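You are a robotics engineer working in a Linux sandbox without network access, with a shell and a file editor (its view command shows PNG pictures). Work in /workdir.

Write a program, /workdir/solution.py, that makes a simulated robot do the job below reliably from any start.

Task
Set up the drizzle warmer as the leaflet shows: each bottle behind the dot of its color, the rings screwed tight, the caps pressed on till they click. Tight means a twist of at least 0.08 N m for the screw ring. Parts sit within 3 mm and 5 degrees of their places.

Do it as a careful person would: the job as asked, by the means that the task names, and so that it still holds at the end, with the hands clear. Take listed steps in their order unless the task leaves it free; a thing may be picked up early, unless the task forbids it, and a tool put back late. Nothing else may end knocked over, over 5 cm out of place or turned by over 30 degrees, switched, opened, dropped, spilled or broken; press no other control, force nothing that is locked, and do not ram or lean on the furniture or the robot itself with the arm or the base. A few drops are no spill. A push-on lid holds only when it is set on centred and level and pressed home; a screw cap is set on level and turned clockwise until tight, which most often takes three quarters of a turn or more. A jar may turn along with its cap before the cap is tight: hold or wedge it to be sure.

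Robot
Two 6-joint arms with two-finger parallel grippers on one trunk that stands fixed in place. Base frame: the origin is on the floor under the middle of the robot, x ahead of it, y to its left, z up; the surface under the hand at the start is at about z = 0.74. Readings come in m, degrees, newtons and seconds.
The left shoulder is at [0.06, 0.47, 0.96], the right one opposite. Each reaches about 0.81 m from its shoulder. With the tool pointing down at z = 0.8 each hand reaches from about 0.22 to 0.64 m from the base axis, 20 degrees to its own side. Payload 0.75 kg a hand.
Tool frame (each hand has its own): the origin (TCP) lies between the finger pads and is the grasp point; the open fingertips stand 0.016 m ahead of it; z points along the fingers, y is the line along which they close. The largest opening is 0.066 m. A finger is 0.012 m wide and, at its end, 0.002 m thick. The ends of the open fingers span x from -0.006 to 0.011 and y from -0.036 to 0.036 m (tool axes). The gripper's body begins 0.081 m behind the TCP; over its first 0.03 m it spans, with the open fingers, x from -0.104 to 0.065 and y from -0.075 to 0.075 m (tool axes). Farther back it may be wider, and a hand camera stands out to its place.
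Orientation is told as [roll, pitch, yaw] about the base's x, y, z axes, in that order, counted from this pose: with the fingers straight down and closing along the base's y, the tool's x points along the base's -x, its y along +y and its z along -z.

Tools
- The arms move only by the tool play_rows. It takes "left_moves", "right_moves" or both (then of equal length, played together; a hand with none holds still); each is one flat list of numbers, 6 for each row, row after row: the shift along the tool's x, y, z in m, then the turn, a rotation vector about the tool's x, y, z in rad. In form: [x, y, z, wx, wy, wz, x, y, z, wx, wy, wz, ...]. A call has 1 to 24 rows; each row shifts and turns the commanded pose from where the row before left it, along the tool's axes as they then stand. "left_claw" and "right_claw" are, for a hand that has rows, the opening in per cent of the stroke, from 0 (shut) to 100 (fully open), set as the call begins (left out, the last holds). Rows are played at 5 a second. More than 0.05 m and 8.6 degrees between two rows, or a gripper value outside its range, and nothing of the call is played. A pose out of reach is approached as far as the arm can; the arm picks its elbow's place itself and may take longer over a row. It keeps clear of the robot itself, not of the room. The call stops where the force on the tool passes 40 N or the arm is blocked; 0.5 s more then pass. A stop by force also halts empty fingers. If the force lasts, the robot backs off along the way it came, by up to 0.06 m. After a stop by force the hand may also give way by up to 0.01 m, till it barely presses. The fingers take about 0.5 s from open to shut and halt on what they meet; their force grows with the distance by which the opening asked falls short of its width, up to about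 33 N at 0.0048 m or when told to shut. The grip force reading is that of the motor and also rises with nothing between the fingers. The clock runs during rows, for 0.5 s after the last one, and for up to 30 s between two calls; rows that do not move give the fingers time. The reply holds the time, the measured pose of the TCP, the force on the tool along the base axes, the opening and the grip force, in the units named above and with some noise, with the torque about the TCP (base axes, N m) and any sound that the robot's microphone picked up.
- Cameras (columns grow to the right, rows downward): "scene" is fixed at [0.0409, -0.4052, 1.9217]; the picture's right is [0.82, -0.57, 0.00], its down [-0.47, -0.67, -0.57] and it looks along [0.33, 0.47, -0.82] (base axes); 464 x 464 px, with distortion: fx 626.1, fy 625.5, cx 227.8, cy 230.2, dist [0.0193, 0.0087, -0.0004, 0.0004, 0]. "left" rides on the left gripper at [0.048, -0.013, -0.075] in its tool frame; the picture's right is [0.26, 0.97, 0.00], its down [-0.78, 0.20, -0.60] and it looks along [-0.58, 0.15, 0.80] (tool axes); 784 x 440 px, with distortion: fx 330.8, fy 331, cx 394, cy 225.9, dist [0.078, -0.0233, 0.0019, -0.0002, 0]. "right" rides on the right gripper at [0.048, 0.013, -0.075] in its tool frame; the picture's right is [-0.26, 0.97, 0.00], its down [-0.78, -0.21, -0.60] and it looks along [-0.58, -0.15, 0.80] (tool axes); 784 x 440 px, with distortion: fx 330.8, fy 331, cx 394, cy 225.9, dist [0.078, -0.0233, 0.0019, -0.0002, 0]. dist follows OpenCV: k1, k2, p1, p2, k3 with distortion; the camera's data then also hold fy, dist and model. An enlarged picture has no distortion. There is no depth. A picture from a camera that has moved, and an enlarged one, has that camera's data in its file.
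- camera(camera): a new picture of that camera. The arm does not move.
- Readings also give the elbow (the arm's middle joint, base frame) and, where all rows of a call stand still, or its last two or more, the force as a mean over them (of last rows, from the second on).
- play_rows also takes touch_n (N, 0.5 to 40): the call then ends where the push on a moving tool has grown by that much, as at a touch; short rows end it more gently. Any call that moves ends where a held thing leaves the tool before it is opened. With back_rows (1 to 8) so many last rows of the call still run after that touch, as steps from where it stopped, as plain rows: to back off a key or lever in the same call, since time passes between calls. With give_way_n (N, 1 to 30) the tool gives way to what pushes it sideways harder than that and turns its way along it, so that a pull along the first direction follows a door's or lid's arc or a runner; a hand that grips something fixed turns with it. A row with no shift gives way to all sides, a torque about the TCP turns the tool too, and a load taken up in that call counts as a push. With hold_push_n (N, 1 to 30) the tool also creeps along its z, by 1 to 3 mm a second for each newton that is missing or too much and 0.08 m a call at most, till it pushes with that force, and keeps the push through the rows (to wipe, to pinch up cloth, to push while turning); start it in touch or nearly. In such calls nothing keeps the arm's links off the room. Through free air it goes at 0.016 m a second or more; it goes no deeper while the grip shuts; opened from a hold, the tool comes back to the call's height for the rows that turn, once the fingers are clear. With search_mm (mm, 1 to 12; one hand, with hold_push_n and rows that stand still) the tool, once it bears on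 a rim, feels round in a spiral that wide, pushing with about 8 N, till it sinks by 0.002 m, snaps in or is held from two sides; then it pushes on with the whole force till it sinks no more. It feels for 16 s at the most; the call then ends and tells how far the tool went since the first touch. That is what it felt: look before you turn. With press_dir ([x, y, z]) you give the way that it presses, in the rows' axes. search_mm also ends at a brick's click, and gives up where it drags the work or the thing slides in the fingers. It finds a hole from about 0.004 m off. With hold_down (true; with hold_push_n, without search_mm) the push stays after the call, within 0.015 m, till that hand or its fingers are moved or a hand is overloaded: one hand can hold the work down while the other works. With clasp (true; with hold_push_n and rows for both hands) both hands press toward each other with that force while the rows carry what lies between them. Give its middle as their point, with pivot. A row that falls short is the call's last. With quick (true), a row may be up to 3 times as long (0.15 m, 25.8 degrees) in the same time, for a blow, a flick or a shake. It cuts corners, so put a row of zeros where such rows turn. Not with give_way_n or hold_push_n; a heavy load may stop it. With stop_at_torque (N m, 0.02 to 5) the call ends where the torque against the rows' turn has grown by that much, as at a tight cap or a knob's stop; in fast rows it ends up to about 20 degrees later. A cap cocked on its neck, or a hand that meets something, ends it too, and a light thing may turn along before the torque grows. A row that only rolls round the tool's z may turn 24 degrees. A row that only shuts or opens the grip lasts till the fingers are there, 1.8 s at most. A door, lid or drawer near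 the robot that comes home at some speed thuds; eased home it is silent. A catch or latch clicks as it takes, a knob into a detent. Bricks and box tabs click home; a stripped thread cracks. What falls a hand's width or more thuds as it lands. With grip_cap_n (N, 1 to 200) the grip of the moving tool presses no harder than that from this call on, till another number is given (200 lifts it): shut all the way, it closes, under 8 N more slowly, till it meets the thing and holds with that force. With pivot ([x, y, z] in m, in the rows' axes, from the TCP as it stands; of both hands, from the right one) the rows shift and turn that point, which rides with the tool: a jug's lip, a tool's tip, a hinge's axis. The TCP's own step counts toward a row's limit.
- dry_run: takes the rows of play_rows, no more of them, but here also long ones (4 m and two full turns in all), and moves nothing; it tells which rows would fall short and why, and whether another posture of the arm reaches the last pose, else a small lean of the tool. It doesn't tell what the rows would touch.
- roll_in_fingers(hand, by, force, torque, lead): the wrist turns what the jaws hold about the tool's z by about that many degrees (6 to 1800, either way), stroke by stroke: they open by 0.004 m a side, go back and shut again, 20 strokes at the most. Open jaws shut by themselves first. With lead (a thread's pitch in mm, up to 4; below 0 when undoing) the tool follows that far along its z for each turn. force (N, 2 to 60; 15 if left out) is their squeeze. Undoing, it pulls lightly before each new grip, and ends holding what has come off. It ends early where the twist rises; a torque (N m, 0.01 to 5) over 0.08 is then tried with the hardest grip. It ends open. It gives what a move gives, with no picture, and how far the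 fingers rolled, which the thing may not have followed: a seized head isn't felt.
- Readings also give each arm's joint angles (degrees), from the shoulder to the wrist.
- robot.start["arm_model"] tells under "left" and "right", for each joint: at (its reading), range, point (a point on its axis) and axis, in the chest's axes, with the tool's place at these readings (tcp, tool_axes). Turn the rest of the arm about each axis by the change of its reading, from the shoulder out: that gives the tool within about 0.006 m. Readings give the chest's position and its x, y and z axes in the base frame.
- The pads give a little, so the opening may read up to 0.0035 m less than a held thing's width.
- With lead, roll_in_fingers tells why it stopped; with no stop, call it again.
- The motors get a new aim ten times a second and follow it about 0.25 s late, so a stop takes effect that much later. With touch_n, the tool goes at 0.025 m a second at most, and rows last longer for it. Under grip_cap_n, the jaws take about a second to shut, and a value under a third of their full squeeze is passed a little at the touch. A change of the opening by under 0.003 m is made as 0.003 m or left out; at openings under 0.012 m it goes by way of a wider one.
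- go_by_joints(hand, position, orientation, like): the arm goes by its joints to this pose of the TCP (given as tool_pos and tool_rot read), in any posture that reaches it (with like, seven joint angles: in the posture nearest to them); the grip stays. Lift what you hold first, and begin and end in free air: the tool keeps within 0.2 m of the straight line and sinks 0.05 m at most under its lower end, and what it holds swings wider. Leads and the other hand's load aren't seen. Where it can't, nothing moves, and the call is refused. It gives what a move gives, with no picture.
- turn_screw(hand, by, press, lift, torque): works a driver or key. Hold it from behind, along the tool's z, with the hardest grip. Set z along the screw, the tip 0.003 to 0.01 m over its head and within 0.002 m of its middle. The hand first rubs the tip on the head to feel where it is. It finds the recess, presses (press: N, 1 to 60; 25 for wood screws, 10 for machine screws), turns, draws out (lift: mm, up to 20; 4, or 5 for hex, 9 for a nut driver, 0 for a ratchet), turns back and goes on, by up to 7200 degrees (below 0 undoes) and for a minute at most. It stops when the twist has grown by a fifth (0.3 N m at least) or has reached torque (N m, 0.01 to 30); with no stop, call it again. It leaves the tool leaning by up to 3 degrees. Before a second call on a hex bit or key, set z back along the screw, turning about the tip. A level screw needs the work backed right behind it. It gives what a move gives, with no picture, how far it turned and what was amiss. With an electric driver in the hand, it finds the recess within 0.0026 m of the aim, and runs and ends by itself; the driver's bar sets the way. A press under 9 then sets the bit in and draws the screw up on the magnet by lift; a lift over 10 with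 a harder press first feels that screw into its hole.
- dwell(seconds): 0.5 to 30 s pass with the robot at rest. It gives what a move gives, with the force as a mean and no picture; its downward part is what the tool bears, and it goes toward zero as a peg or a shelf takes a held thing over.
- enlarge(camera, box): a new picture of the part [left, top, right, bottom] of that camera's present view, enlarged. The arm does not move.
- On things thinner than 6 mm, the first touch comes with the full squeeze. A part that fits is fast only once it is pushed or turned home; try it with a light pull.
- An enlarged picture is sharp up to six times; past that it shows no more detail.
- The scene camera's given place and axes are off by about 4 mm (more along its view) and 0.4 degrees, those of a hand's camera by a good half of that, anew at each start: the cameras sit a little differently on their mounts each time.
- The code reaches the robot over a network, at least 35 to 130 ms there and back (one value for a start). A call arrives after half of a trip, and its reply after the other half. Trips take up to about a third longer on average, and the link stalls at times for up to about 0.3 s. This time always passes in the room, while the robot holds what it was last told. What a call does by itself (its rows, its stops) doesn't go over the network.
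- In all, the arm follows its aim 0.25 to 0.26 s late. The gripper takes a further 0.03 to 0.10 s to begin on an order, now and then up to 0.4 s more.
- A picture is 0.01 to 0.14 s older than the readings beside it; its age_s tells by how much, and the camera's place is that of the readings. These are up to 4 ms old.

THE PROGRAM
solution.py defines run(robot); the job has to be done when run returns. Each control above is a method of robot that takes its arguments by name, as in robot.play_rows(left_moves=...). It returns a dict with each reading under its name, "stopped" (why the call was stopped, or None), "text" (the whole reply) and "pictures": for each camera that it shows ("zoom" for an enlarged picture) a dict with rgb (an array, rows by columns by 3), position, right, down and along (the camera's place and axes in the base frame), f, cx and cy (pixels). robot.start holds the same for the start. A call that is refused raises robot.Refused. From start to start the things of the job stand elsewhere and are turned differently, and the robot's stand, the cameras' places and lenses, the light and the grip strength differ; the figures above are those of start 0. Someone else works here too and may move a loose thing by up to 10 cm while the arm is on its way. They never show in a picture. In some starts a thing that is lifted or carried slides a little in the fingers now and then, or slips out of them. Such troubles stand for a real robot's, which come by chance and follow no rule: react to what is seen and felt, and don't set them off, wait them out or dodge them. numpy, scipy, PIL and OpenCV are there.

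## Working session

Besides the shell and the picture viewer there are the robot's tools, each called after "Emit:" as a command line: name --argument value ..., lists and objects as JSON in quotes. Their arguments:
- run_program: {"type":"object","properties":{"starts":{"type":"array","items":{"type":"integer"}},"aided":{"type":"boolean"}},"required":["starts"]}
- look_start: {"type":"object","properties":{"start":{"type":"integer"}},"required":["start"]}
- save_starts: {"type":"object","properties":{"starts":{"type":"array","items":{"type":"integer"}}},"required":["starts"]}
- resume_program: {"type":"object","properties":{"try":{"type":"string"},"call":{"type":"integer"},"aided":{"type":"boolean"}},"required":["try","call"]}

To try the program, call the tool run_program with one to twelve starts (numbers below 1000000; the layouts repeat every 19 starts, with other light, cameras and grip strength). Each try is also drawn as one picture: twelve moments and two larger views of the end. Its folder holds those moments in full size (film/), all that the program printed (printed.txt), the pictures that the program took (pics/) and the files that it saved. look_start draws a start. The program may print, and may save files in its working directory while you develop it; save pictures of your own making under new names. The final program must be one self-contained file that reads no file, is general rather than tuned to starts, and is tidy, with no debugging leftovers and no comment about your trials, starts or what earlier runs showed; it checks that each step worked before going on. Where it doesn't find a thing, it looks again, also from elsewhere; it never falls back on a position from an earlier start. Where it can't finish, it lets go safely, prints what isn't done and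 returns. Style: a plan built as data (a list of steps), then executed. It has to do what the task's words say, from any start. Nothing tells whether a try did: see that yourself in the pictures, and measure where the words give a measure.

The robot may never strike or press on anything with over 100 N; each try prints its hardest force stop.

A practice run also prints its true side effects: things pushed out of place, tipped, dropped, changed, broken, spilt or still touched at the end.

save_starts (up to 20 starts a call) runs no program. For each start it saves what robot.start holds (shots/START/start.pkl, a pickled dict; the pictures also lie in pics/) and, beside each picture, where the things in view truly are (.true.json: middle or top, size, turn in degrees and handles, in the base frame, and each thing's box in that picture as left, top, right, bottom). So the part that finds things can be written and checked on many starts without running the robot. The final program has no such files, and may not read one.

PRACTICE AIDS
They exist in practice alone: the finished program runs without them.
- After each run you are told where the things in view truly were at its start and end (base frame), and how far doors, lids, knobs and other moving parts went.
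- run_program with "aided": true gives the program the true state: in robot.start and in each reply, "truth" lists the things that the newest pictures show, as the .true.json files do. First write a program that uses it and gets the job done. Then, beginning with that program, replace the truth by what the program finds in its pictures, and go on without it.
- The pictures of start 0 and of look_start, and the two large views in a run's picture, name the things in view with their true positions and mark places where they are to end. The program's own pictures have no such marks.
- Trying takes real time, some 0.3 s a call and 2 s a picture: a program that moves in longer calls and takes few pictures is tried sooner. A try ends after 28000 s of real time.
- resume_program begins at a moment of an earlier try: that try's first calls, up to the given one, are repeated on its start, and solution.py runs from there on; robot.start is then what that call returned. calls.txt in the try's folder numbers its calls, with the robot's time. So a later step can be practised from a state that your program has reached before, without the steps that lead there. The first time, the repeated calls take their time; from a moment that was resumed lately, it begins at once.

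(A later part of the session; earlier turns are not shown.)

View /workdir/tmp/m1.png

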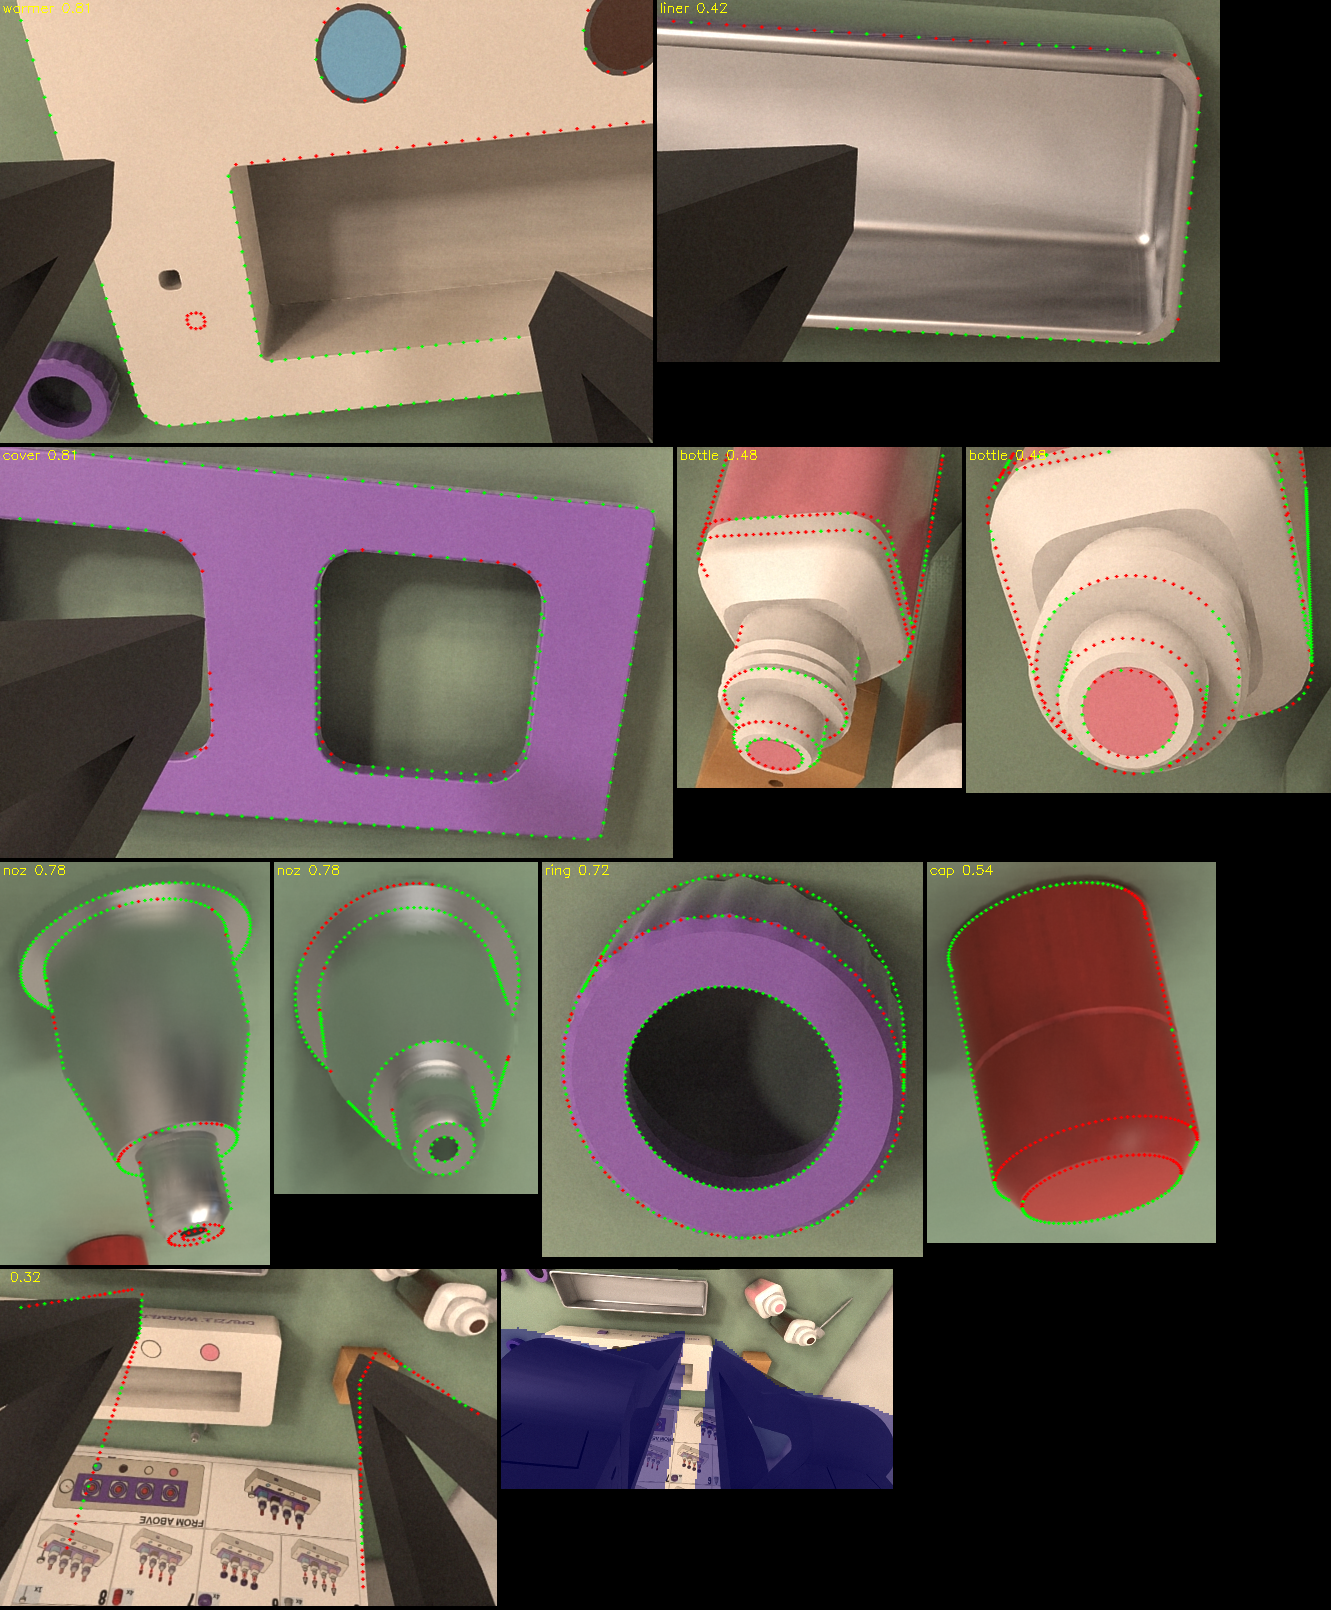

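```bash
cd /workdir && ls -la . src exp runs && cat build.sh && wc -l src/*
```

```text
.:
total 76
drwxr-xr-x 10 agent agent  4096 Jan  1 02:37 .
drwxr-xr-x 22 root  root   4096 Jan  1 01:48 ..
drwxr-xr-x  2 agent agent  4096 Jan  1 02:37 __pycache__
-rwxr-xr-x  1 agent agent   130 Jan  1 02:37 build.sh
drwxr-xr-x  2 agent agent  4096 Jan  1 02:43 exp
drwxr-xr-x  2 agent agent  4096 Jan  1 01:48 pics
drwxr-xr-x  9 agent agent  4096 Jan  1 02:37 runs
drwxr-xr-x 21 agent agent  4096 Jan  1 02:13 shots
-rw-r--r--  1 agent agent 25728 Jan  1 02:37 solution.py
drwxr-xr-x  2 agent agent  4096 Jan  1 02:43 src
drwxr-xr-x  3 agent agent  4096 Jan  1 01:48 start0
drwxr-xr-x  2 agent agent  4096 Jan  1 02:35 tmp

exp:
total 72
drwxr-xr-x  2 agent agent 4096 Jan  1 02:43 .
drwxr-xr-x 10 agent agent 4096 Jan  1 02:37 ..
-rw-r--r--  1 agent agent 4666 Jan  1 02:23 ba.py
-rw-r--r--  1 agent agent 2189 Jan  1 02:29 base.py
-rw-r--r--  1 agent agent 4333 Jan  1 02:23 boxfit.py
-rw-r--r--  1 agent agent  786 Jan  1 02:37 cal0.py
-rw-r--r--  1 agent agent 2290 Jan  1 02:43 dev.py
-rw-r--r--  1 agent agent  847 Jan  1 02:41 m1.py
-rw-r--r--  1 agent agent 1270 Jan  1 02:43 m2.py
-rw-r--r--  1 agent agent 1961 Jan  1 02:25 model.py
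-rw-r--r--  1 agent agent 1032 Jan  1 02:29 mount.py
-rw-r--r--  1 agent agent 1398 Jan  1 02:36 noise.py
-rw-r--r--  1 agent agent  783 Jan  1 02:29 quant.py
-rw-r--r--  1 agent agent  424 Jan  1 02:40 sheet.py
-rw-r--r--  1 agent agent 2719 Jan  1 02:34 t_cal.py
-rw-r--r--  1 agent agent 2501 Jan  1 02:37 x_geo.py

runs:
total 36
drwxr-xr-x  9 agent agent 4096 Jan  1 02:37 .
drwxr-xr-x 10 agent agent 4096 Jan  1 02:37 ..
drwxr-xr-x  4 agent agent 4096 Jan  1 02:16 002_start10
drwxr-xr-x  4 agent agent 4096 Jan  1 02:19 003_start0
drwxr-xr-x  4 agent agent 4096 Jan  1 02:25 004_start0
drwxr-xr-x  4 agent agent 4096 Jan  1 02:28 005_start0
drwxr-xr-x  4 agent agent 4096 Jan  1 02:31 006_start0
drwxr-xr-x  4 agent agent 4096 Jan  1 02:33 007_start0
drwxr-xr-x  4 agent agent 4096 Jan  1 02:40 008_start0

src:
total 64
drwxr-xr-x  2 agent agent  4096 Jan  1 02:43 .
drwxr-xr-x 10 agent agent  4096 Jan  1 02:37 ..
-rw-r--r--  1 agent agent   631 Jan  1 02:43 00_head.py
-rw-r--r--  1 agent agent  2145 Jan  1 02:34 10_geom.py
-rw-r--r--  1 agent agent  3003 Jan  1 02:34 20_kin.py
-rw-r--r--  1 agent agent  4442 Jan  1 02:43 25_view.py
-rw-r--r--  1 agent agent 13539 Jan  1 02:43 26_shape.py
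-rw-r--r--  1 agent agent  3593 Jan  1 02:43 27_parts.py
-rw-r--r--  1 agent agent  7011 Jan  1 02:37 30_arm.py
-rw-r--r--  1 agent agent  7055 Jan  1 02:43 40_calib.py
#!/bin/bash
# build.sh [extra files appended]
cd /workdir; cat src/[0-9]*.py "$@" > solution.py; python -m py_compile solution.py
   24 src/00_head.py
   84 src/10_geom.py
   66 src/20_kin.py
   92 src/25_view.py
  238 src/26_shape.py
   68 src/27_parts.py
  148 src/30_arm.py
  129 src/40_calib.py
  849 total
```

```bash
cd /workdir && cat src/00_head.py src/10_geom.py src/20_kin.py src/25_view.py
```

```text
"""Sets up the drizzle warmer as its leaflet shows.

The arms first calibrate themselves from their own pictures. The plan (see PLAN) is then
worked off step by step; every step looks, acts and checks its result.
Lengths are in metres and angles in radians unless a name or a docstring says otherwise.
"""
import itertools

import cv2
import numpy as np
from scipy import ndimage, sparse
from scipy.spatial import ConvexHull
from scipy.spatial.transform import Rotation

MM = 0.001
DEG = np.pi / 180
X, Y, Z = np.eye(3)
TABLE = 0.74


class Setback(Exception):
    """An attempt did not work out; the step may be tried again."""


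# ---------------------------------------------------------------------------------------------
# Frames
# ---------------------------------------------------------------------------------------------

def turn(vector):
    """Rotation matrix of a rotation vector."""
    return cv2.Rodrigues(np.asarray(vector, float))[0]


def rotvec(matrix):
    return Rotation.from_matrix(matrix).as_rotvec()


def frame(position=(0, 0, 0), axes=np.eye(3)):
    out = np.eye(4)
    out[:3, :3], out[:3, 3] = axes, position
    return out


def flat(x, y, z, yaw=0.0):
    return frame((x, y, z), turn(Z * yaw))


def inverse(pose):
    return frame(-pose[:3, 3] @ pose[:3, :3], pose[:3, :3].T)


def apply(pose, points):
    return np.asarray(points, float) @ pose[:3, :3].T + pose[:3, 3]


def shifted(pose, step):
    return frame(pose[:3, 3] + step, pose[:3, :3])


def nudged(pose, twist):
    """The pose shifted by twist[:3] and turned about its own origin by twist[3:]."""
    return frame(pose[:3, 3] + twist[:3], turn(twist[3:]) @ pose[:3, :3])


def difference(pose, other):
    """The twist that nudges `other` onto `pose`."""
    return np.r_[pose[:3, 3] - other[:3, 3], rotvec(pose[:3, :3] @ other[:3, :3].T)]


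def swung(pose, point, vector):
    """The pose turned by a rotation vector about a point."""
    spin = turn(vector)
    return frame(point + spin @ (pose[:3, 3] - point), spin @ pose[:3, :3])


def norm(vector):
    return float(np.linalg.norm(vector))


def unit(vectors):
    return vectors / np.maximum(np.linalg.norm(vectors, axis=-1, keepdims=True), 1e-12)


def wrap(angle, period=2 * np.pi):
    return (angle + period / 2) % period - period / 2


def heading(vector):
    return np.arctan2(vector[1], vector[0])


def yaw_of(pose):
    return heading(pose[:3, 0])


def lean_of(pose):
    """Angle between the pose's z axis and the vertical."""
    return np.arccos(np.clip(pose[2, 2], -1, 1))


DOWN = np.diag([-1.0, 1.0, -1.0])


def hand_pose(position, yaw, tilt=0.0):
    """Tool pose that faces `yaw` and points `tilt` forward of straight down."""
    return frame(position, turn(Z * yaw) @ turn(-Y * tilt) @ DOWN)


# ---------------------------------------------------------------------------------------------
# Arm kinematics
# ---------------------------------------------------------------------------------------------

UPPER_ARM = np.array([0.05955, 0.0, 0.3])
FOREARM = 0.3
HAND = 0.1997
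JOINT_LOW = np.array([-170, -95, 28, -165, 8, -170]) * DEG
JOINT_HIGH = np.array([170, 66, 170, 165, 122, 170]) * DEG
LUMPED_MASSES = (1.0, 0.8, 0.9)


class Linkage:
    """Joints: azimuth, shoulder, elbow, forearm roll, wrist pitch, tool spin."""

    def __init__(self, shoulder):
        self.shoulder = np.asarray(shoulder, float)

    def chain(self, q):
        """Tool pose, and the axis and a point of every joint."""
        base = turn(Z * q[0])
        elbow = self.shoulder + base @ turn(Y * q[1]) @ UPPER_ARM
        forearm = base @ turn(Y * (q[1] + q[2]))
        wrist = elbow + forearm[:, 2] * FOREARM
        rolled = forearm @ turn(Z * q[3])
        tool = rolled @ turn(Y * q[4]) @ turn(Z * q[5])
        axes = np.array([Z, base[:, 1], base[:, 1], forearm[:, 2], rolled[:, 1], tool[:, 2]])
        points = np.array([self.shoulder, self.shoulder, elbow, wrist, wrist, wrist])
        return frame(wrist + tool[:, 2] * HAND, tool), axes, points

    def pose(self, q):
        return self.chain(q)[0]

    def jacobian(self, q):
        tool, axes, points = self.chain(q)
        return np.vstack([np.cross(axes, tool[:3, 3] - points).T, axes.T])

    def gravity(self, q):
        """Rough torque of the arm's own weight on every joint."""
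        tool, axes, points = self.chain(q)
        places = (points[2], points[3], points[3] + tool[:3, 2] * HAND / 2)
        torque = np.zeros(6)
        for mass, place, joints in zip(LUMPED_MASSES, places, (2, 3, 6)):
            torque[:joints] -= 9.8 * mass * np.cross(axes, place - points)[:joints, 2]
        return torque

    def joints(self, pose):
        """Elbow-up posture for a tool pose; the arm is stretched toward one out of reach."""
        reach = pose[:3, 3] - HAND * pose[:3, 2] - self.shoulder
        upper, bend = norm(UPPER_ARM), np.arctan2(UPPER_ARM[0], UPPER_ARM[2])
        span = np.clip(norm(reach), 0.02, upper + FOREARM - 1e-6)
        azimuth = heading(reach)
        shoulder = (np.arctan2(norm(reach[:2]), reach[2]) - bend
                    - np.arccos((upper ** 2 + span ** 2 - FOREARM ** 2) / (2 * upper * span)))
        elbow = np.arccos((span ** 2 - upper ** 2 - FOREARM ** 2) / (2 * upper * FOREARM)) + bend
        wrist = (turn(Z * azimuth) @ turn(Y * (shoulder + elbow))).T @ pose[:3, :3]
        return np.array([azimuth, shoulder, elbow, heading(wrist[:, 2]),
                         np.arccos(np.clip(wrist[2, 2], -1, 1)),
                         np.arctan2(wrist[2, 1], -wrist[2, 0])])

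    def margin(self, pose):
        """How far the nearest joint is from its working limit; negative if out of reach."""
        q = self.joints(pose)
        return min((q - JOINT_LOW).min(), (JOINT_HIGH - q).min())


# ---------------------------------------------------------------------------------------------
# Pictures
# ---------------------------------------------------------------------------------------------

class View:
    """A picture with its lens and the calibrated pose of its camera."""

    def __init__(self, picture, arm=None):
        self.rgb = np.ascontiguousarray(picture["rgb"], np.uint8)
        self.size = np.array(self.rgb.shape[1::-1])
        self.focal = np.array([picture["f"], picture.get("fy", picture["f"])])
        self.centre = np.array([picture["cx"], picture["cy"]])
        self.bend = np.array(picture.get("dist", np.zeros(5)), float)
        self.arm, self.cache = arm, {}
        if arm:
            self.joints, self.opening = arm.q.copy(), arm.opening
            self.pose, self.tool = arm.camera_pose(arm.q, arm.errors), arm.here
        else:
            self.tool = None
            self.pose = frame(picture["position"],
                              np.array([picture[k] for k in ("right", "down", "along")]).T)

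    @property
    def eye(self):
        return self.pose[:3, 3]

    def pixels(self, local):
        """Pixels of points given in the camera's frame."""
        spot = local[..., :2] / np.maximum(local[..., 2:], 0.005)
        x, y = spot[..., 0], spot[..., 1]
        k1, k2, p1, p2, _ = self.bend
        square = np.minimum(x * x + y * y, 2.2)
        skew = np.stack([2 * p1 * x * y + p2 * (square + 2 * x * x),
                         p1 * (square + 2 * y * y) + 2 * p2 * x * y], -1)
        return (spot * (1 + k1 * square + k2 * square ** 2)[..., None] + skew) * self.focal + self.centre

    def project(self, points):
        return self.pixels((np.asarray(points) - self.eye) @ self.pose[:3, :3])

    def normalised(self, pixels):
        lens = np.array([[self.focal[0], 0, self.centre[0]], [0, self.focal[1], self.centre[1]], [0, 0, 1]])
        spots = np.asarray(pixels, float).reshape(-1, 1, 2)
        return cv2.undistortPointsIter(spots, lens, self.bend, None, None, (3, 20, 1e-8))[:, 0]

    def rays(self, pixels):
        spots = self.normalised(pixels)
        return unit(np.c_[spots, np.ones(len(spots))]) @ self.pose[:3, :3].T

    def at_height(self, pixels, height):
        rays = self.rays(pixels)
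        return self.eye + rays * ((height - self.eye[2]) / np.minimum(rays[:, 2:], -0.02))

    def scale(self, point):
        """Pixels per metre at a point."""
        return self.focal[0] / max((point - self.eye) @ self.pose[:3, 2], 0.02)

    def shows(self, points, border=0):
        spots = self.project(points)
        ahead = (np.asarray(points) - self.eye) @ self.pose[:3, 2] > 0.02
        return ahead & np.all((spots > border) & (spots < self.size - 1 - border), axis=-1)

    def behind_fingers(self, points, margin=0.8 * MM):
        """Whether a finger of the camera's own hand stands between points and the lens."""
        hidden = np.zeros(len(points), bool)
        if self.tool is None:
            return hidden
        for side, planes in itertools.product((1, -1), FINGER_PLANES):
            ends = apply(inverse(self.tool), np.vstack([self.eye, points])) * [1, side, 1] - Y * self.opening / 2
            heights = ends @ planes[:, :3].T + planes[:, 3] - margin
            rise = heights[1:] - heights[0]
            crossing = -heights[0] / np.where(abs(rise) < 1e-9, 1e-9, rise)
            enters = np.where(rise < 0, crossing, 0).max(1)
            leaves = np.where(rise >= 0, crossing, 1).min(1)
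            hidden |= np.maximum(enters, 0) < np.minimum(leaves, 1)
        return hidden

    def fingers(self, margin):
        """Mask of the pixels that the camera's own fingers cover."""
        grid = np.stack(np.meshgrid(*(np.arange(2, n, 4) for n in self.size)), -1)
        hidden = self.behind_fingers(self.eye + self.rays(grid), margin).reshape(grid.shape[:2])
        return cv2.resize(hidden.astype(np.uint8), tuple(self.size), interpolation=cv2.INTER_NEAREST) > 0

    @property
    def faint(self):
        """Contrast per pixel at which an edge begins to stand out of this picture's grain."""
        if "faint" not in self.cache:
            smooth = np.log(cv2.GaussianBlur(self.rgb.astype(np.float32), (0, 0), 1.0) + 20)
            grain = np.linalg.norm(np.diff(smooth[::3], axis=1), axis=2)
            self.cache["faint"] = 0.008 + 1.5 * float(np.percentile(grain, 35))
        return self.cache["faint"]
```

```bash
cd /workdir && cat src/26_shape.py src/27_parts.py
```

```text
# ---------------------------------------------------------------------------------------------
# Shapes, and fitting their outlines to pictures
# ---------------------------------------------------------------------------------------------

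# How the colour changes across an edge, going outward; ANY takes every change.
ANY, LIGHT_IN, DARK_IN, PURPLE_IN, RED_IN = range(5)
CUES = unit(np.array([[0, 0, 0], [-1, -1, -1], [1, 1, 1], [-1, 2, -1], [-2, 1, 1.0]])).astype(np.float32)
BINS = 16
MARCH = np.cumsum(0.6 * MM * 1.13 ** np.arange(28))


class Loft:
    """A stack of circles (z, radius) or rounded boxes (z, half x, half y, radius), given in mm.

    `rims` and `limbs` name the levels and the side bands whose edges show, each with its cue.
    """

    def __init__(self, levels, at=(0, 0), hollow=False, rims=None, limbs=None):
        rows = [row if len(row) == 4 else (row[0], row[1], row[1], row[1]) for row in levels]
        self.levels, self.at = np.array(rows, float) * MM, np.array([*at, 0.0]) * MM
        self.hollow, self.rims, self.limbs = hollow, rims or {}, limbs or {}

    def rim(self, level, angles):
        """Points of a level whose outward directions have these angles."""
        z, half_x, half_y, radius = self.levels[level]
        out = np.c_[np.cos(angles), np.sin(angles), np.zeros(len(angles))]
        return self.at + np.sign(out) * [half_x - radius, half_y - radius, 0] + out * radius + Z * z, out

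    def contains(self, points, slack):
        """Whether points lie more than `slack` inside the side walls."""
        local, z = points - self.at, self.levels[:, 0]
        half_x, half_y, radius = (np.interp(local[..., 2], z, self.levels[:, k]) for k in (1, 2, 3))
        dx, dy = abs(local[..., 0]) - half_x + radius, abs(local[..., 1]) - half_y + radius
        gap = np.hypot(np.maximum(dx, 0), np.maximum(dy, 0)) + np.minimum(np.maximum(dx, dy), 0) - radius
        return (gap < -slack) & (local[..., 2] > z[0] + slack) & (local[..., 2] < z[-1] - slack)

    def edges(self, eye, spacing):
        """Samples of the edges seen from `eye`, as (points, tangents, outward directions, cue)."""
        angles = (np.arange(97) + 0.5) * 2 * np.pi / 96
        for level, cue in self.rims.items():
            points, out = self.rim(level, angles)
            way = np.r_[0, np.cumsum(np.linalg.norm(np.diff(points, axis=0), axis=1))]
            stops = np.linspace(0, way[-1], max(12, int(way[-1] / spacing)), endpoint=False)
            points, out = (np.stack([np.interp(stops, way, c) for c in a.T], 1) for a in (points, out))
            yield points, np.cross(Z, unit(out)), unit(out), cue
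        for band, cue in self.limbs.items():
            (low, out), (high, _) = self.rim(band, angles), self.rim(band + 1, angles)
            facing = (np.cross(np.cross(Z, out), high - low) * (eye - low)).sum(1)
            for k in np.nonzero(facing[:-1] * facing[1:] < 0)[0]:
                share = facing[k] / (facing[k] - facing[k + 1])
                angle = angles[k:k + 1] + share * (angles[1] - angles[0])
                (start, normal), (end, _) = self.rim(band, angle), self.rim(band + 1, angle)
                yield (*line_samples(start[0], end[0], normal[0], spacing), cue)


def line_samples(start, end, outward, spacing):
    count = max(2, int(norm(end - start) / spacing))
    points = start + (np.arange(count)[:, None] + 0.5) / count * (end - start)
    return points, np.tile(unit(end - start), (count, 1)), np.tile(outward, (count, 1))


class Shape:
    """A solid made of lofts, less the hollow ones."""

    def __init__(self, *lofts):
        self.lofts = lofts
        solid = [loft for loft in lofts if not loft.hollow]
        self.height = max(loft.levels[:, 0].max() for loft in solid)
        self.half = np.max([loft.levels[:, 1:3].max(0) + abs(loft.at[:2]) for loft in solid], axis=0)
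        self.radius = max(norm(self.half - solid[0].levels[0, 3]) + solid[0].levels[0, 3], self.half.max())

    def contains(self, points, slack=0.15 * MM):
        inside = np.any([loft.contains(points, slack) for loft in self.lofts if not loft.hollow], axis=0)
        for loft in self.lofts:
            if loft.hollow:
                inside &= ~loft.contains(points, -slack)
        return inside

    def hides(self, points, eye, slack=0.15 * MM):
        """Whether the solid stands between points and the eye (both in its own frame)."""
        ways = unit(eye - points)
        reach = norm([self.radius, self.height / 2])
        first = np.maximum(((Z * self.height / 2 - points) * ways).sum(1) - reach, 0)
        steps = np.r_[MARCH, np.linspace(0, 2 * reach, 30)[1:]]
        return self.contains(points[:, None] + ways[:, None] * (first[:, None] + steps)[..., None], slack).any(1)

    def edges(self, eye, spacing):
        return [edge for loft in self.lofts for edge in loft.edges(eye, spacing)]


class Outline:
    """The samples of a posed shape's edges that one view shows."""

    def __init__(self, shape, pose, view, others=(), pixels=6.0):
        eye = apply(inverse(pose), view.eye)
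        edges = shape.edges(eye, max(pixels / view.scale(pose[:3, 3]), shape.radius / 45))
        points, tangents, outward = (np.vstack([edge[k] for edge in edges]) for k in range(3))
        cues = np.concatenate([np.full(len(edge[0]), edge[3]) for edge in edges])
        facing = ~shape.hides(points, eye)
        points = apply(pose, points)
        spots = view.project(points)
        along = unit(view.project(points + 1e-4 * tangents @ pose[:3, :3].T) - spots)
        normals = np.c_[-along[:, 1], along[:, 0]]
        out = ((view.project(points + 1e-4 * outward @ pose[:3, :3].T) - spots) * normals).sum(1)
        shown = facing & view.shows(points, 4)
        if shape is not FINGERTIPS:
            shown &= ~view.behind_fingers(points)
        for other, place in others:
            if shown.any():
                shown[shown] = ~other.hides(apply(inverse(place), points[shown]),
                                            apply(inverse(place), view.eye), -0.7 * MM)
        self.view, self.share = view, shown.sum() / max(facing.sum(), 1)
        self.points, self.spots, self.cues = points[shown], spots[shown], cues[shown]
        self.normals = (normals * np.where(out < 0, -1, 1)[:, None])[shown]

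    def slopes(self, origin, freedom):
        """Pixel motion of every sample for each column of `freedom` (twists about `origin`)."""
        moves = freedom[:3].T[:, None] + np.cross(freedom[3:].T[:, None], self.points - origin)
        return (self.view.project(self.points + 0.01 * moves) - self.spots).transpose(1, 2, 0) / 0.01

    def nearest_edges(self, reach=4):
        """Distance along each normal to the best edge near the sample, and that edge's clearness."""
        steps = np.arange(-reach - 3, reach + 3.1, 0.5)
        along = self.normals[:, ::-1] * [-1, 1]
        grid = (self.spots[:, None] + steps[:, None] * self.normals[:, None]).astype(np.float32)
        colours = self.view.rgb.astype(np.float32)
        lines = np.mean([cv2.remap(colours, grid + (k * along[:, None]).astype(np.float32), None,
                                   cv2.INTER_LINEAR, borderMode=cv2.BORDER_REPLICATE)
                         for k in (-2, -1, 0, 1, 2)], axis=0)
        change = 2 * ndimage.gaussian_filter1d(lines, 1.6, axis=1, order=1) / (lines.mean(1, keepdims=True) + 20)
        strength = np.where((self.cues == ANY)[:, None], np.linalg.norm(change, axis=2),
                            np.einsum("nkc,nc->nk", change, CUES[self.cues]))
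        before, here, after = strength[:, :-2], strength[:, 1:-1], strength[:, 2:]
        peaks = np.where((here >= before) & (here > after), clearness(here, self.view), 0)
        best = (peaks * np.exp(-0.5 * (steps[1:-1] / (0.6 * reach)) ** 2)).argmax(1)
        a, b, c, clear = (values[np.arange(len(best)), best] for values in (before, here, after, peaks))
        return steps[1:-1][best] + 0.25 * np.clip((c - a) / np.maximum(2 * b - a - c, 1e-6), -1, 1), clear


def clearness(strength, view):
    """Maps an edge's contrast per pixel to 0..1."""
    power = np.maximum(strength, 0) ** 2
    return power / (power + view.faint ** 2)


def edge_maps(view, cue, shrink, slack):
    """For every direction, how clearly an edge of this cue lies within `slack` of each pixel."""
    if (cue, shrink) not in view.cache:
        small = cv2.resize(view.rgb, None, fx=1 / shrink, fy=1 / shrink, interpolation=cv2.INTER_AREA)
        smooth = np.log(cv2.GaussianBlur(small.astype(np.float32), (0, 0), 0.9) + 20)
        dx, dy = (cv2.Sobel(smooth, cv2.CV_32F, i, 1 - i, scale=0.125) for i in (1, 0))
        if cue == ANY:
            xx, xy, yy = (dx * dx).sum(2), (dx * dy).sum(2), (dy * dy).sum(2)
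            size, angle = np.sqrt(xx + yy), 0.5 * np.arctan2(2 * xy, xx - yy)
        else:
            size, angle = cv2.cartToPolar(dx @ CUES[cue], dy @ CUES[cue])
        clear = 255 * clearness(size, view) * (0.4 + 0.6 * size / (cv2.dilate(size, np.ones((3, 3))) + 1e-6))
        agree = [np.cos(angle - k * np.float32(2 * np.pi / BINS)) for k in range(BINS)]
        view.cache[cue, shrink] = [(clear * np.square(np.square(a * a * (a > 0) if cue else a * a))).astype(np.uint8)
                                   for a in agree]
    if not slack:
        return np.array(view.cache[cue, shrink])
    box = (2 * slack + 1,) * 2
    return np.array([cv2.blur(cv2.dilate(m, np.ones(box)), box) for m in view.cache[cue, shrink]])


def search(outlines, origin, freedom):
    """Coarse to fine: the mix of the freedoms that lays most samples on edges."""
    random = np.random.default_rng(0)
    outlines = [o for o in outlines if len(o.points)]
    slopes = [o.slopes(origin, freedom) for o in outlines]
    sway = np.sqrt(np.vstack([(s ** 2).sum(1) for s in slopes]).mean(0))
    trials = 1.3 * random.normal(size=(3000, len(sway)))
    blur = max(norm(sway) / 7, 1.0)
    for _ in range(5):
        score, count = -0.006 * (trials ** 2).sum(1), sum(min(len(o.points), 160) for o in outlines)
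        for outline, slope in zip(outlines, slopes):
            some = np.linspace(0, len(slope) - 1, min(len(slope), 160)).astype(int)
            shrink = 2 if outline.view.focal[0] > 600 or blur > 3 else 1
            bins = np.round(np.arctan2(*outline.normals[some].T[::-1]) * BINS / (2 * np.pi)).astype(int) % BINS
            spots = (outline.spots[some, :, None] + slope[some] @ trials.T + 0.5) / shrink
            for cue in set(outline.cues[some]):
                maps = edge_maps(outline.view, cue, shrink, int(blur / shrink))
                own = outline.cues[some] == cue
                u, v = (np.clip(spots[own, k], 0, maps.shape[2 - k] - 1).astype(int) for k in (0, 1))
                score += maps[bins[own, None], v, u].sum(0) / (255.0 * count)
        best = trials[np.argsort(-score)[:60]]
        jitter = np.minimum(0.8 * blur / np.maximum(sway, 1e-6), 0.4)
        trials = np.vstack([best, np.repeat(best, 24, 0) + jitter * random.normal(size=(1440, len(sway)))])
        blur = max(blur * 0.55, 0.7)
    return best[0]


class Fit:
    """A shape fitted to views, starting from `pose` and free along the 1-sigma twists in `freedom`.

    `support` is the share of the shown outline that lies on edges, `share` how much of it shows.
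    """

    def __init__(self, shape, pose, views, freedom, others=(), coarse=True):
        self.pose, self.support, self.share = pose, 0.0, 0.0
        origin, state = pose[:3, 3], np.zeros(freedom.shape[1])
        for reach in ([None] if coarse else []) + [4, 3, 2, 2]:
            self.outlines = [o for o in (Outline(shape, self.pose, v, others) for v in views) if len(o.points)]
            if sum(len(o.points) for o in self.outlines) < 12:
                self.support = 0.0
                return
            if reach is None:
                state = search(self.outlines, origin, freedom)
            else:
                state = self.refined(state, freedom, reach)
            self.pose = nudged(pose, freedom @ state)
        self.share = max(o.share for o in self.outlines)

    def refined(self, state, freedom, reach):
        slope = np.vstack([np.einsum("nak,na->nk", o.slopes(self.pose[:3, 3], freedom), o.normals)
                           for o in self.outlines])
        gap, clear = np.hstack([o.nearest_edges(reach) for o in self.outlines])
        near = np.concatenate([np.full(len(o.points), np.hypot(0.7, 0.1 * MM * o.view.scale(self.pose[:3, 3])))
                               for o in self.outlines])
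        change = np.zeros(len(state))
        for _ in range(4):
            agree = clear / (1 + ((gap - slope @ change) / near) ** 2) ** 2
            weight = agree / near ** 2 * min(1, 60 / len(gap))
            normal = slope.T @ (slope * weight[:, None]) + np.eye(len(state))
            change = np.linalg.solve(normal, slope.T @ (weight * gap) - state)
        self.support = float((clear / (1 + ((gap - slope @ change) / (1.5 * near)) ** 4)).mean())
        self.covariance = freedom @ np.linalg.inv(normal) @ freedom.T
        return state + change


def freedoms(shift=(0, 0, 0), spin=(0, 0, 0), axes=np.eye(3), lever=(0, 0, 0)):
    """Twists along and about `axes` (mm, degrees); `lever` leads from the turns' centre to the origin."""
    shifts = [np.r_[axis * size * MM, 0, 0, 0] for axis, size in zip(axes.T, shift) if size]
    spins = [np.r_[np.cross(axis, lever), axis] * size * DEG for axis, size in zip(axes.T, spin) if size]
    return np.array(shifts + spins).T


# ---------------------------------------------------------------------------------------------
# The kit and the gripper. Every part's origin is the middle of its foot. The warmer's origin lies
# under the middle of its well, its x axis runs along the well and its dots are on the -y side.
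# ---------------------------------------------------------------------------------------------

SLOT_X = (-84, -28, 28, 84)
DOT_Y, DOT_RADIUS = -46, 9.4
PROBE_HOLE = (131, 12)

WARMER = Shape(
    Loft([(0, 152, 56, 8), (50, 152, 56, 8)], at=(0, -12), rims={1: LIGHT_IN}),
    Loft([(15, 116, 26, 2), (50, 116, 26, 2)], hollow=True, rims={1: DARK_IN}),
    Loft([(20, 2.2, 2.2, 1.5), (50, 2.2, 2.2, 1.5)], at=PROBE_HOLE, hollow=True, rims={1: DARK_IN}),
    *[Loft([(49.9, DOT_RADIUS), (50, DOT_RADIUS)], at=(x, DOT_Y), rims={1: DARK_IN}) for x in SLOT_X])
LINER = Shape(
    Loft([(0, 115, 25, 6), (45.5, 115, 25, 6)], rims={1: PURPLE_IN}),
    Loft([(2, 113, 23, 4), (46, 113, 23, 4)], hollow=True))
COVER = Shape(
    Loft([(0, 119, 29, 1.5), (13, 119, 29, 1.5)], rims={1: PURPLE_IN}),
    Loft([(0, 116, 26, 1), (9, 116, 26, 1)], hollow=True),
    *[Loft([(9, 19, 19, 7), (13, 19, 19, 7)], at=(x, 0), hollow=True, rims={0: ANY, 1: ANY}) for x in SLOT_X])
BOTTLE = Shape(
    Loft([(0, 18, 18, 6), (72, 18, 18, 6), (76, 18, 18, 6), (85, 12.5, 12.5, 4)],
         rims={0: ANY, 1: ANY, 2: ANY}, limbs={0: ANY, 1: ANY}),
    Loft([(85, 11.3), (93, 11.3), (94, 12), (99, 12), (100, 11.3)], rims={4: ANY}, limbs={0: ANY}),
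    Loft([(100, 7.8), (108.5, 7.8), (110, 6.5)], rims={1: ANY}, limbs={0: ANY}),
    Loft([(110, 5), (110.1, 5)], rims={1: ANY}))
NOZZLE = Shape(
    Loft([(0, 12), (2, 12)], rims={1: ANY}),
    Loft([(2, 9.5), (13, 9.5), (24, 6)], rims={0: ANY, 2: ANY}, limbs={0: ANY, 1: ANY}),
    Loft([(24, 3.9), (31.5, 3.9), (33, 2.7)], rims={2: ANY}, limbs={0: ANY}),
    Loft([(30, 1.3), (33, 1.3)], hollow=True, rims={1: DARK_IN}))
RING = Shape(
    Loft([(0, 16.3), (13, 16.3), (14, 15.5)], rims={0: ANY, 1: PURPLE_IN}, limbs={0: ANY}),
    Loft([(0, 13), (11.5, 13), (11.6, 10.3), (14, 10.3)], hollow=True, rims={3: ANY}))
CAP = Shape(
    Loft([(0, 6.9), (17, 6.9), (19, 5.4)], rims={0: RED_IN, 1: RED_IN, 2: RED_IN}, limbs={0: RED_IN}),
    Loft([(0, 4.3), (9, 4.3)], hollow=True, rims={0: DARK_IN}))
PROBE = Shape(
    Loft([(68, 14.5), (80, 14.5)], rims={0: ANY, 1: ANY}, limbs={0: ANY}),
    Loft([(0, 0.5), (3, 1.6), (68, 1.6)], limbs={0: ANY, 1: ANY}))

# One finger in the tool frame (mm), with y counted outward from its pad.
TIP_CORNERS = np.array([[0, 0, 16.3], [11, 0, 16.3], [11, 2, 16.3], [0, 2, 16.3]])
FINGER_PIECES = [np.vstack([TIP_CORNERS, [[-37, 0, -48], [15, 0, -38], [15, 25, -38], [-37, 30, -48]]]),
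                 np.array([(x, y, z) for x, z in ((15, -37), (26, -45), (28, -51), (25, -57), (20, -71),
                                                  (-31, -71), (-38, -50)) for y in (0, 30)])]
FINGER_PLANES = [ConvexHull(piece * MM).equations for piece in FINGER_PIECES]
FINGER_EDGES = [([0, 0, 16.3], [11, 0, 16.3], Z), ([0, 0, 16.3], [-28, 0, -32], -X), ([11, 2, 16.3], [13, 14, -12], X)]


class Fingertips:
    """The edges that the open fingers show against the room."""
    radius = 0.04

    @staticmethod
    def edges(eye, spacing):
        return [(*line_samples(*((np.array([start, end]) * MM + Y * STROKE / 2) * [1, side, 1]), out, spacing), DARK_IN)
                for start, end, out in FINGER_EDGES for side in (1, -1)]

    @staticmethod
    def hides(points, eye):
        return np.zeros(len(points), bool)


FINGERTIPS = Fingertips()
```

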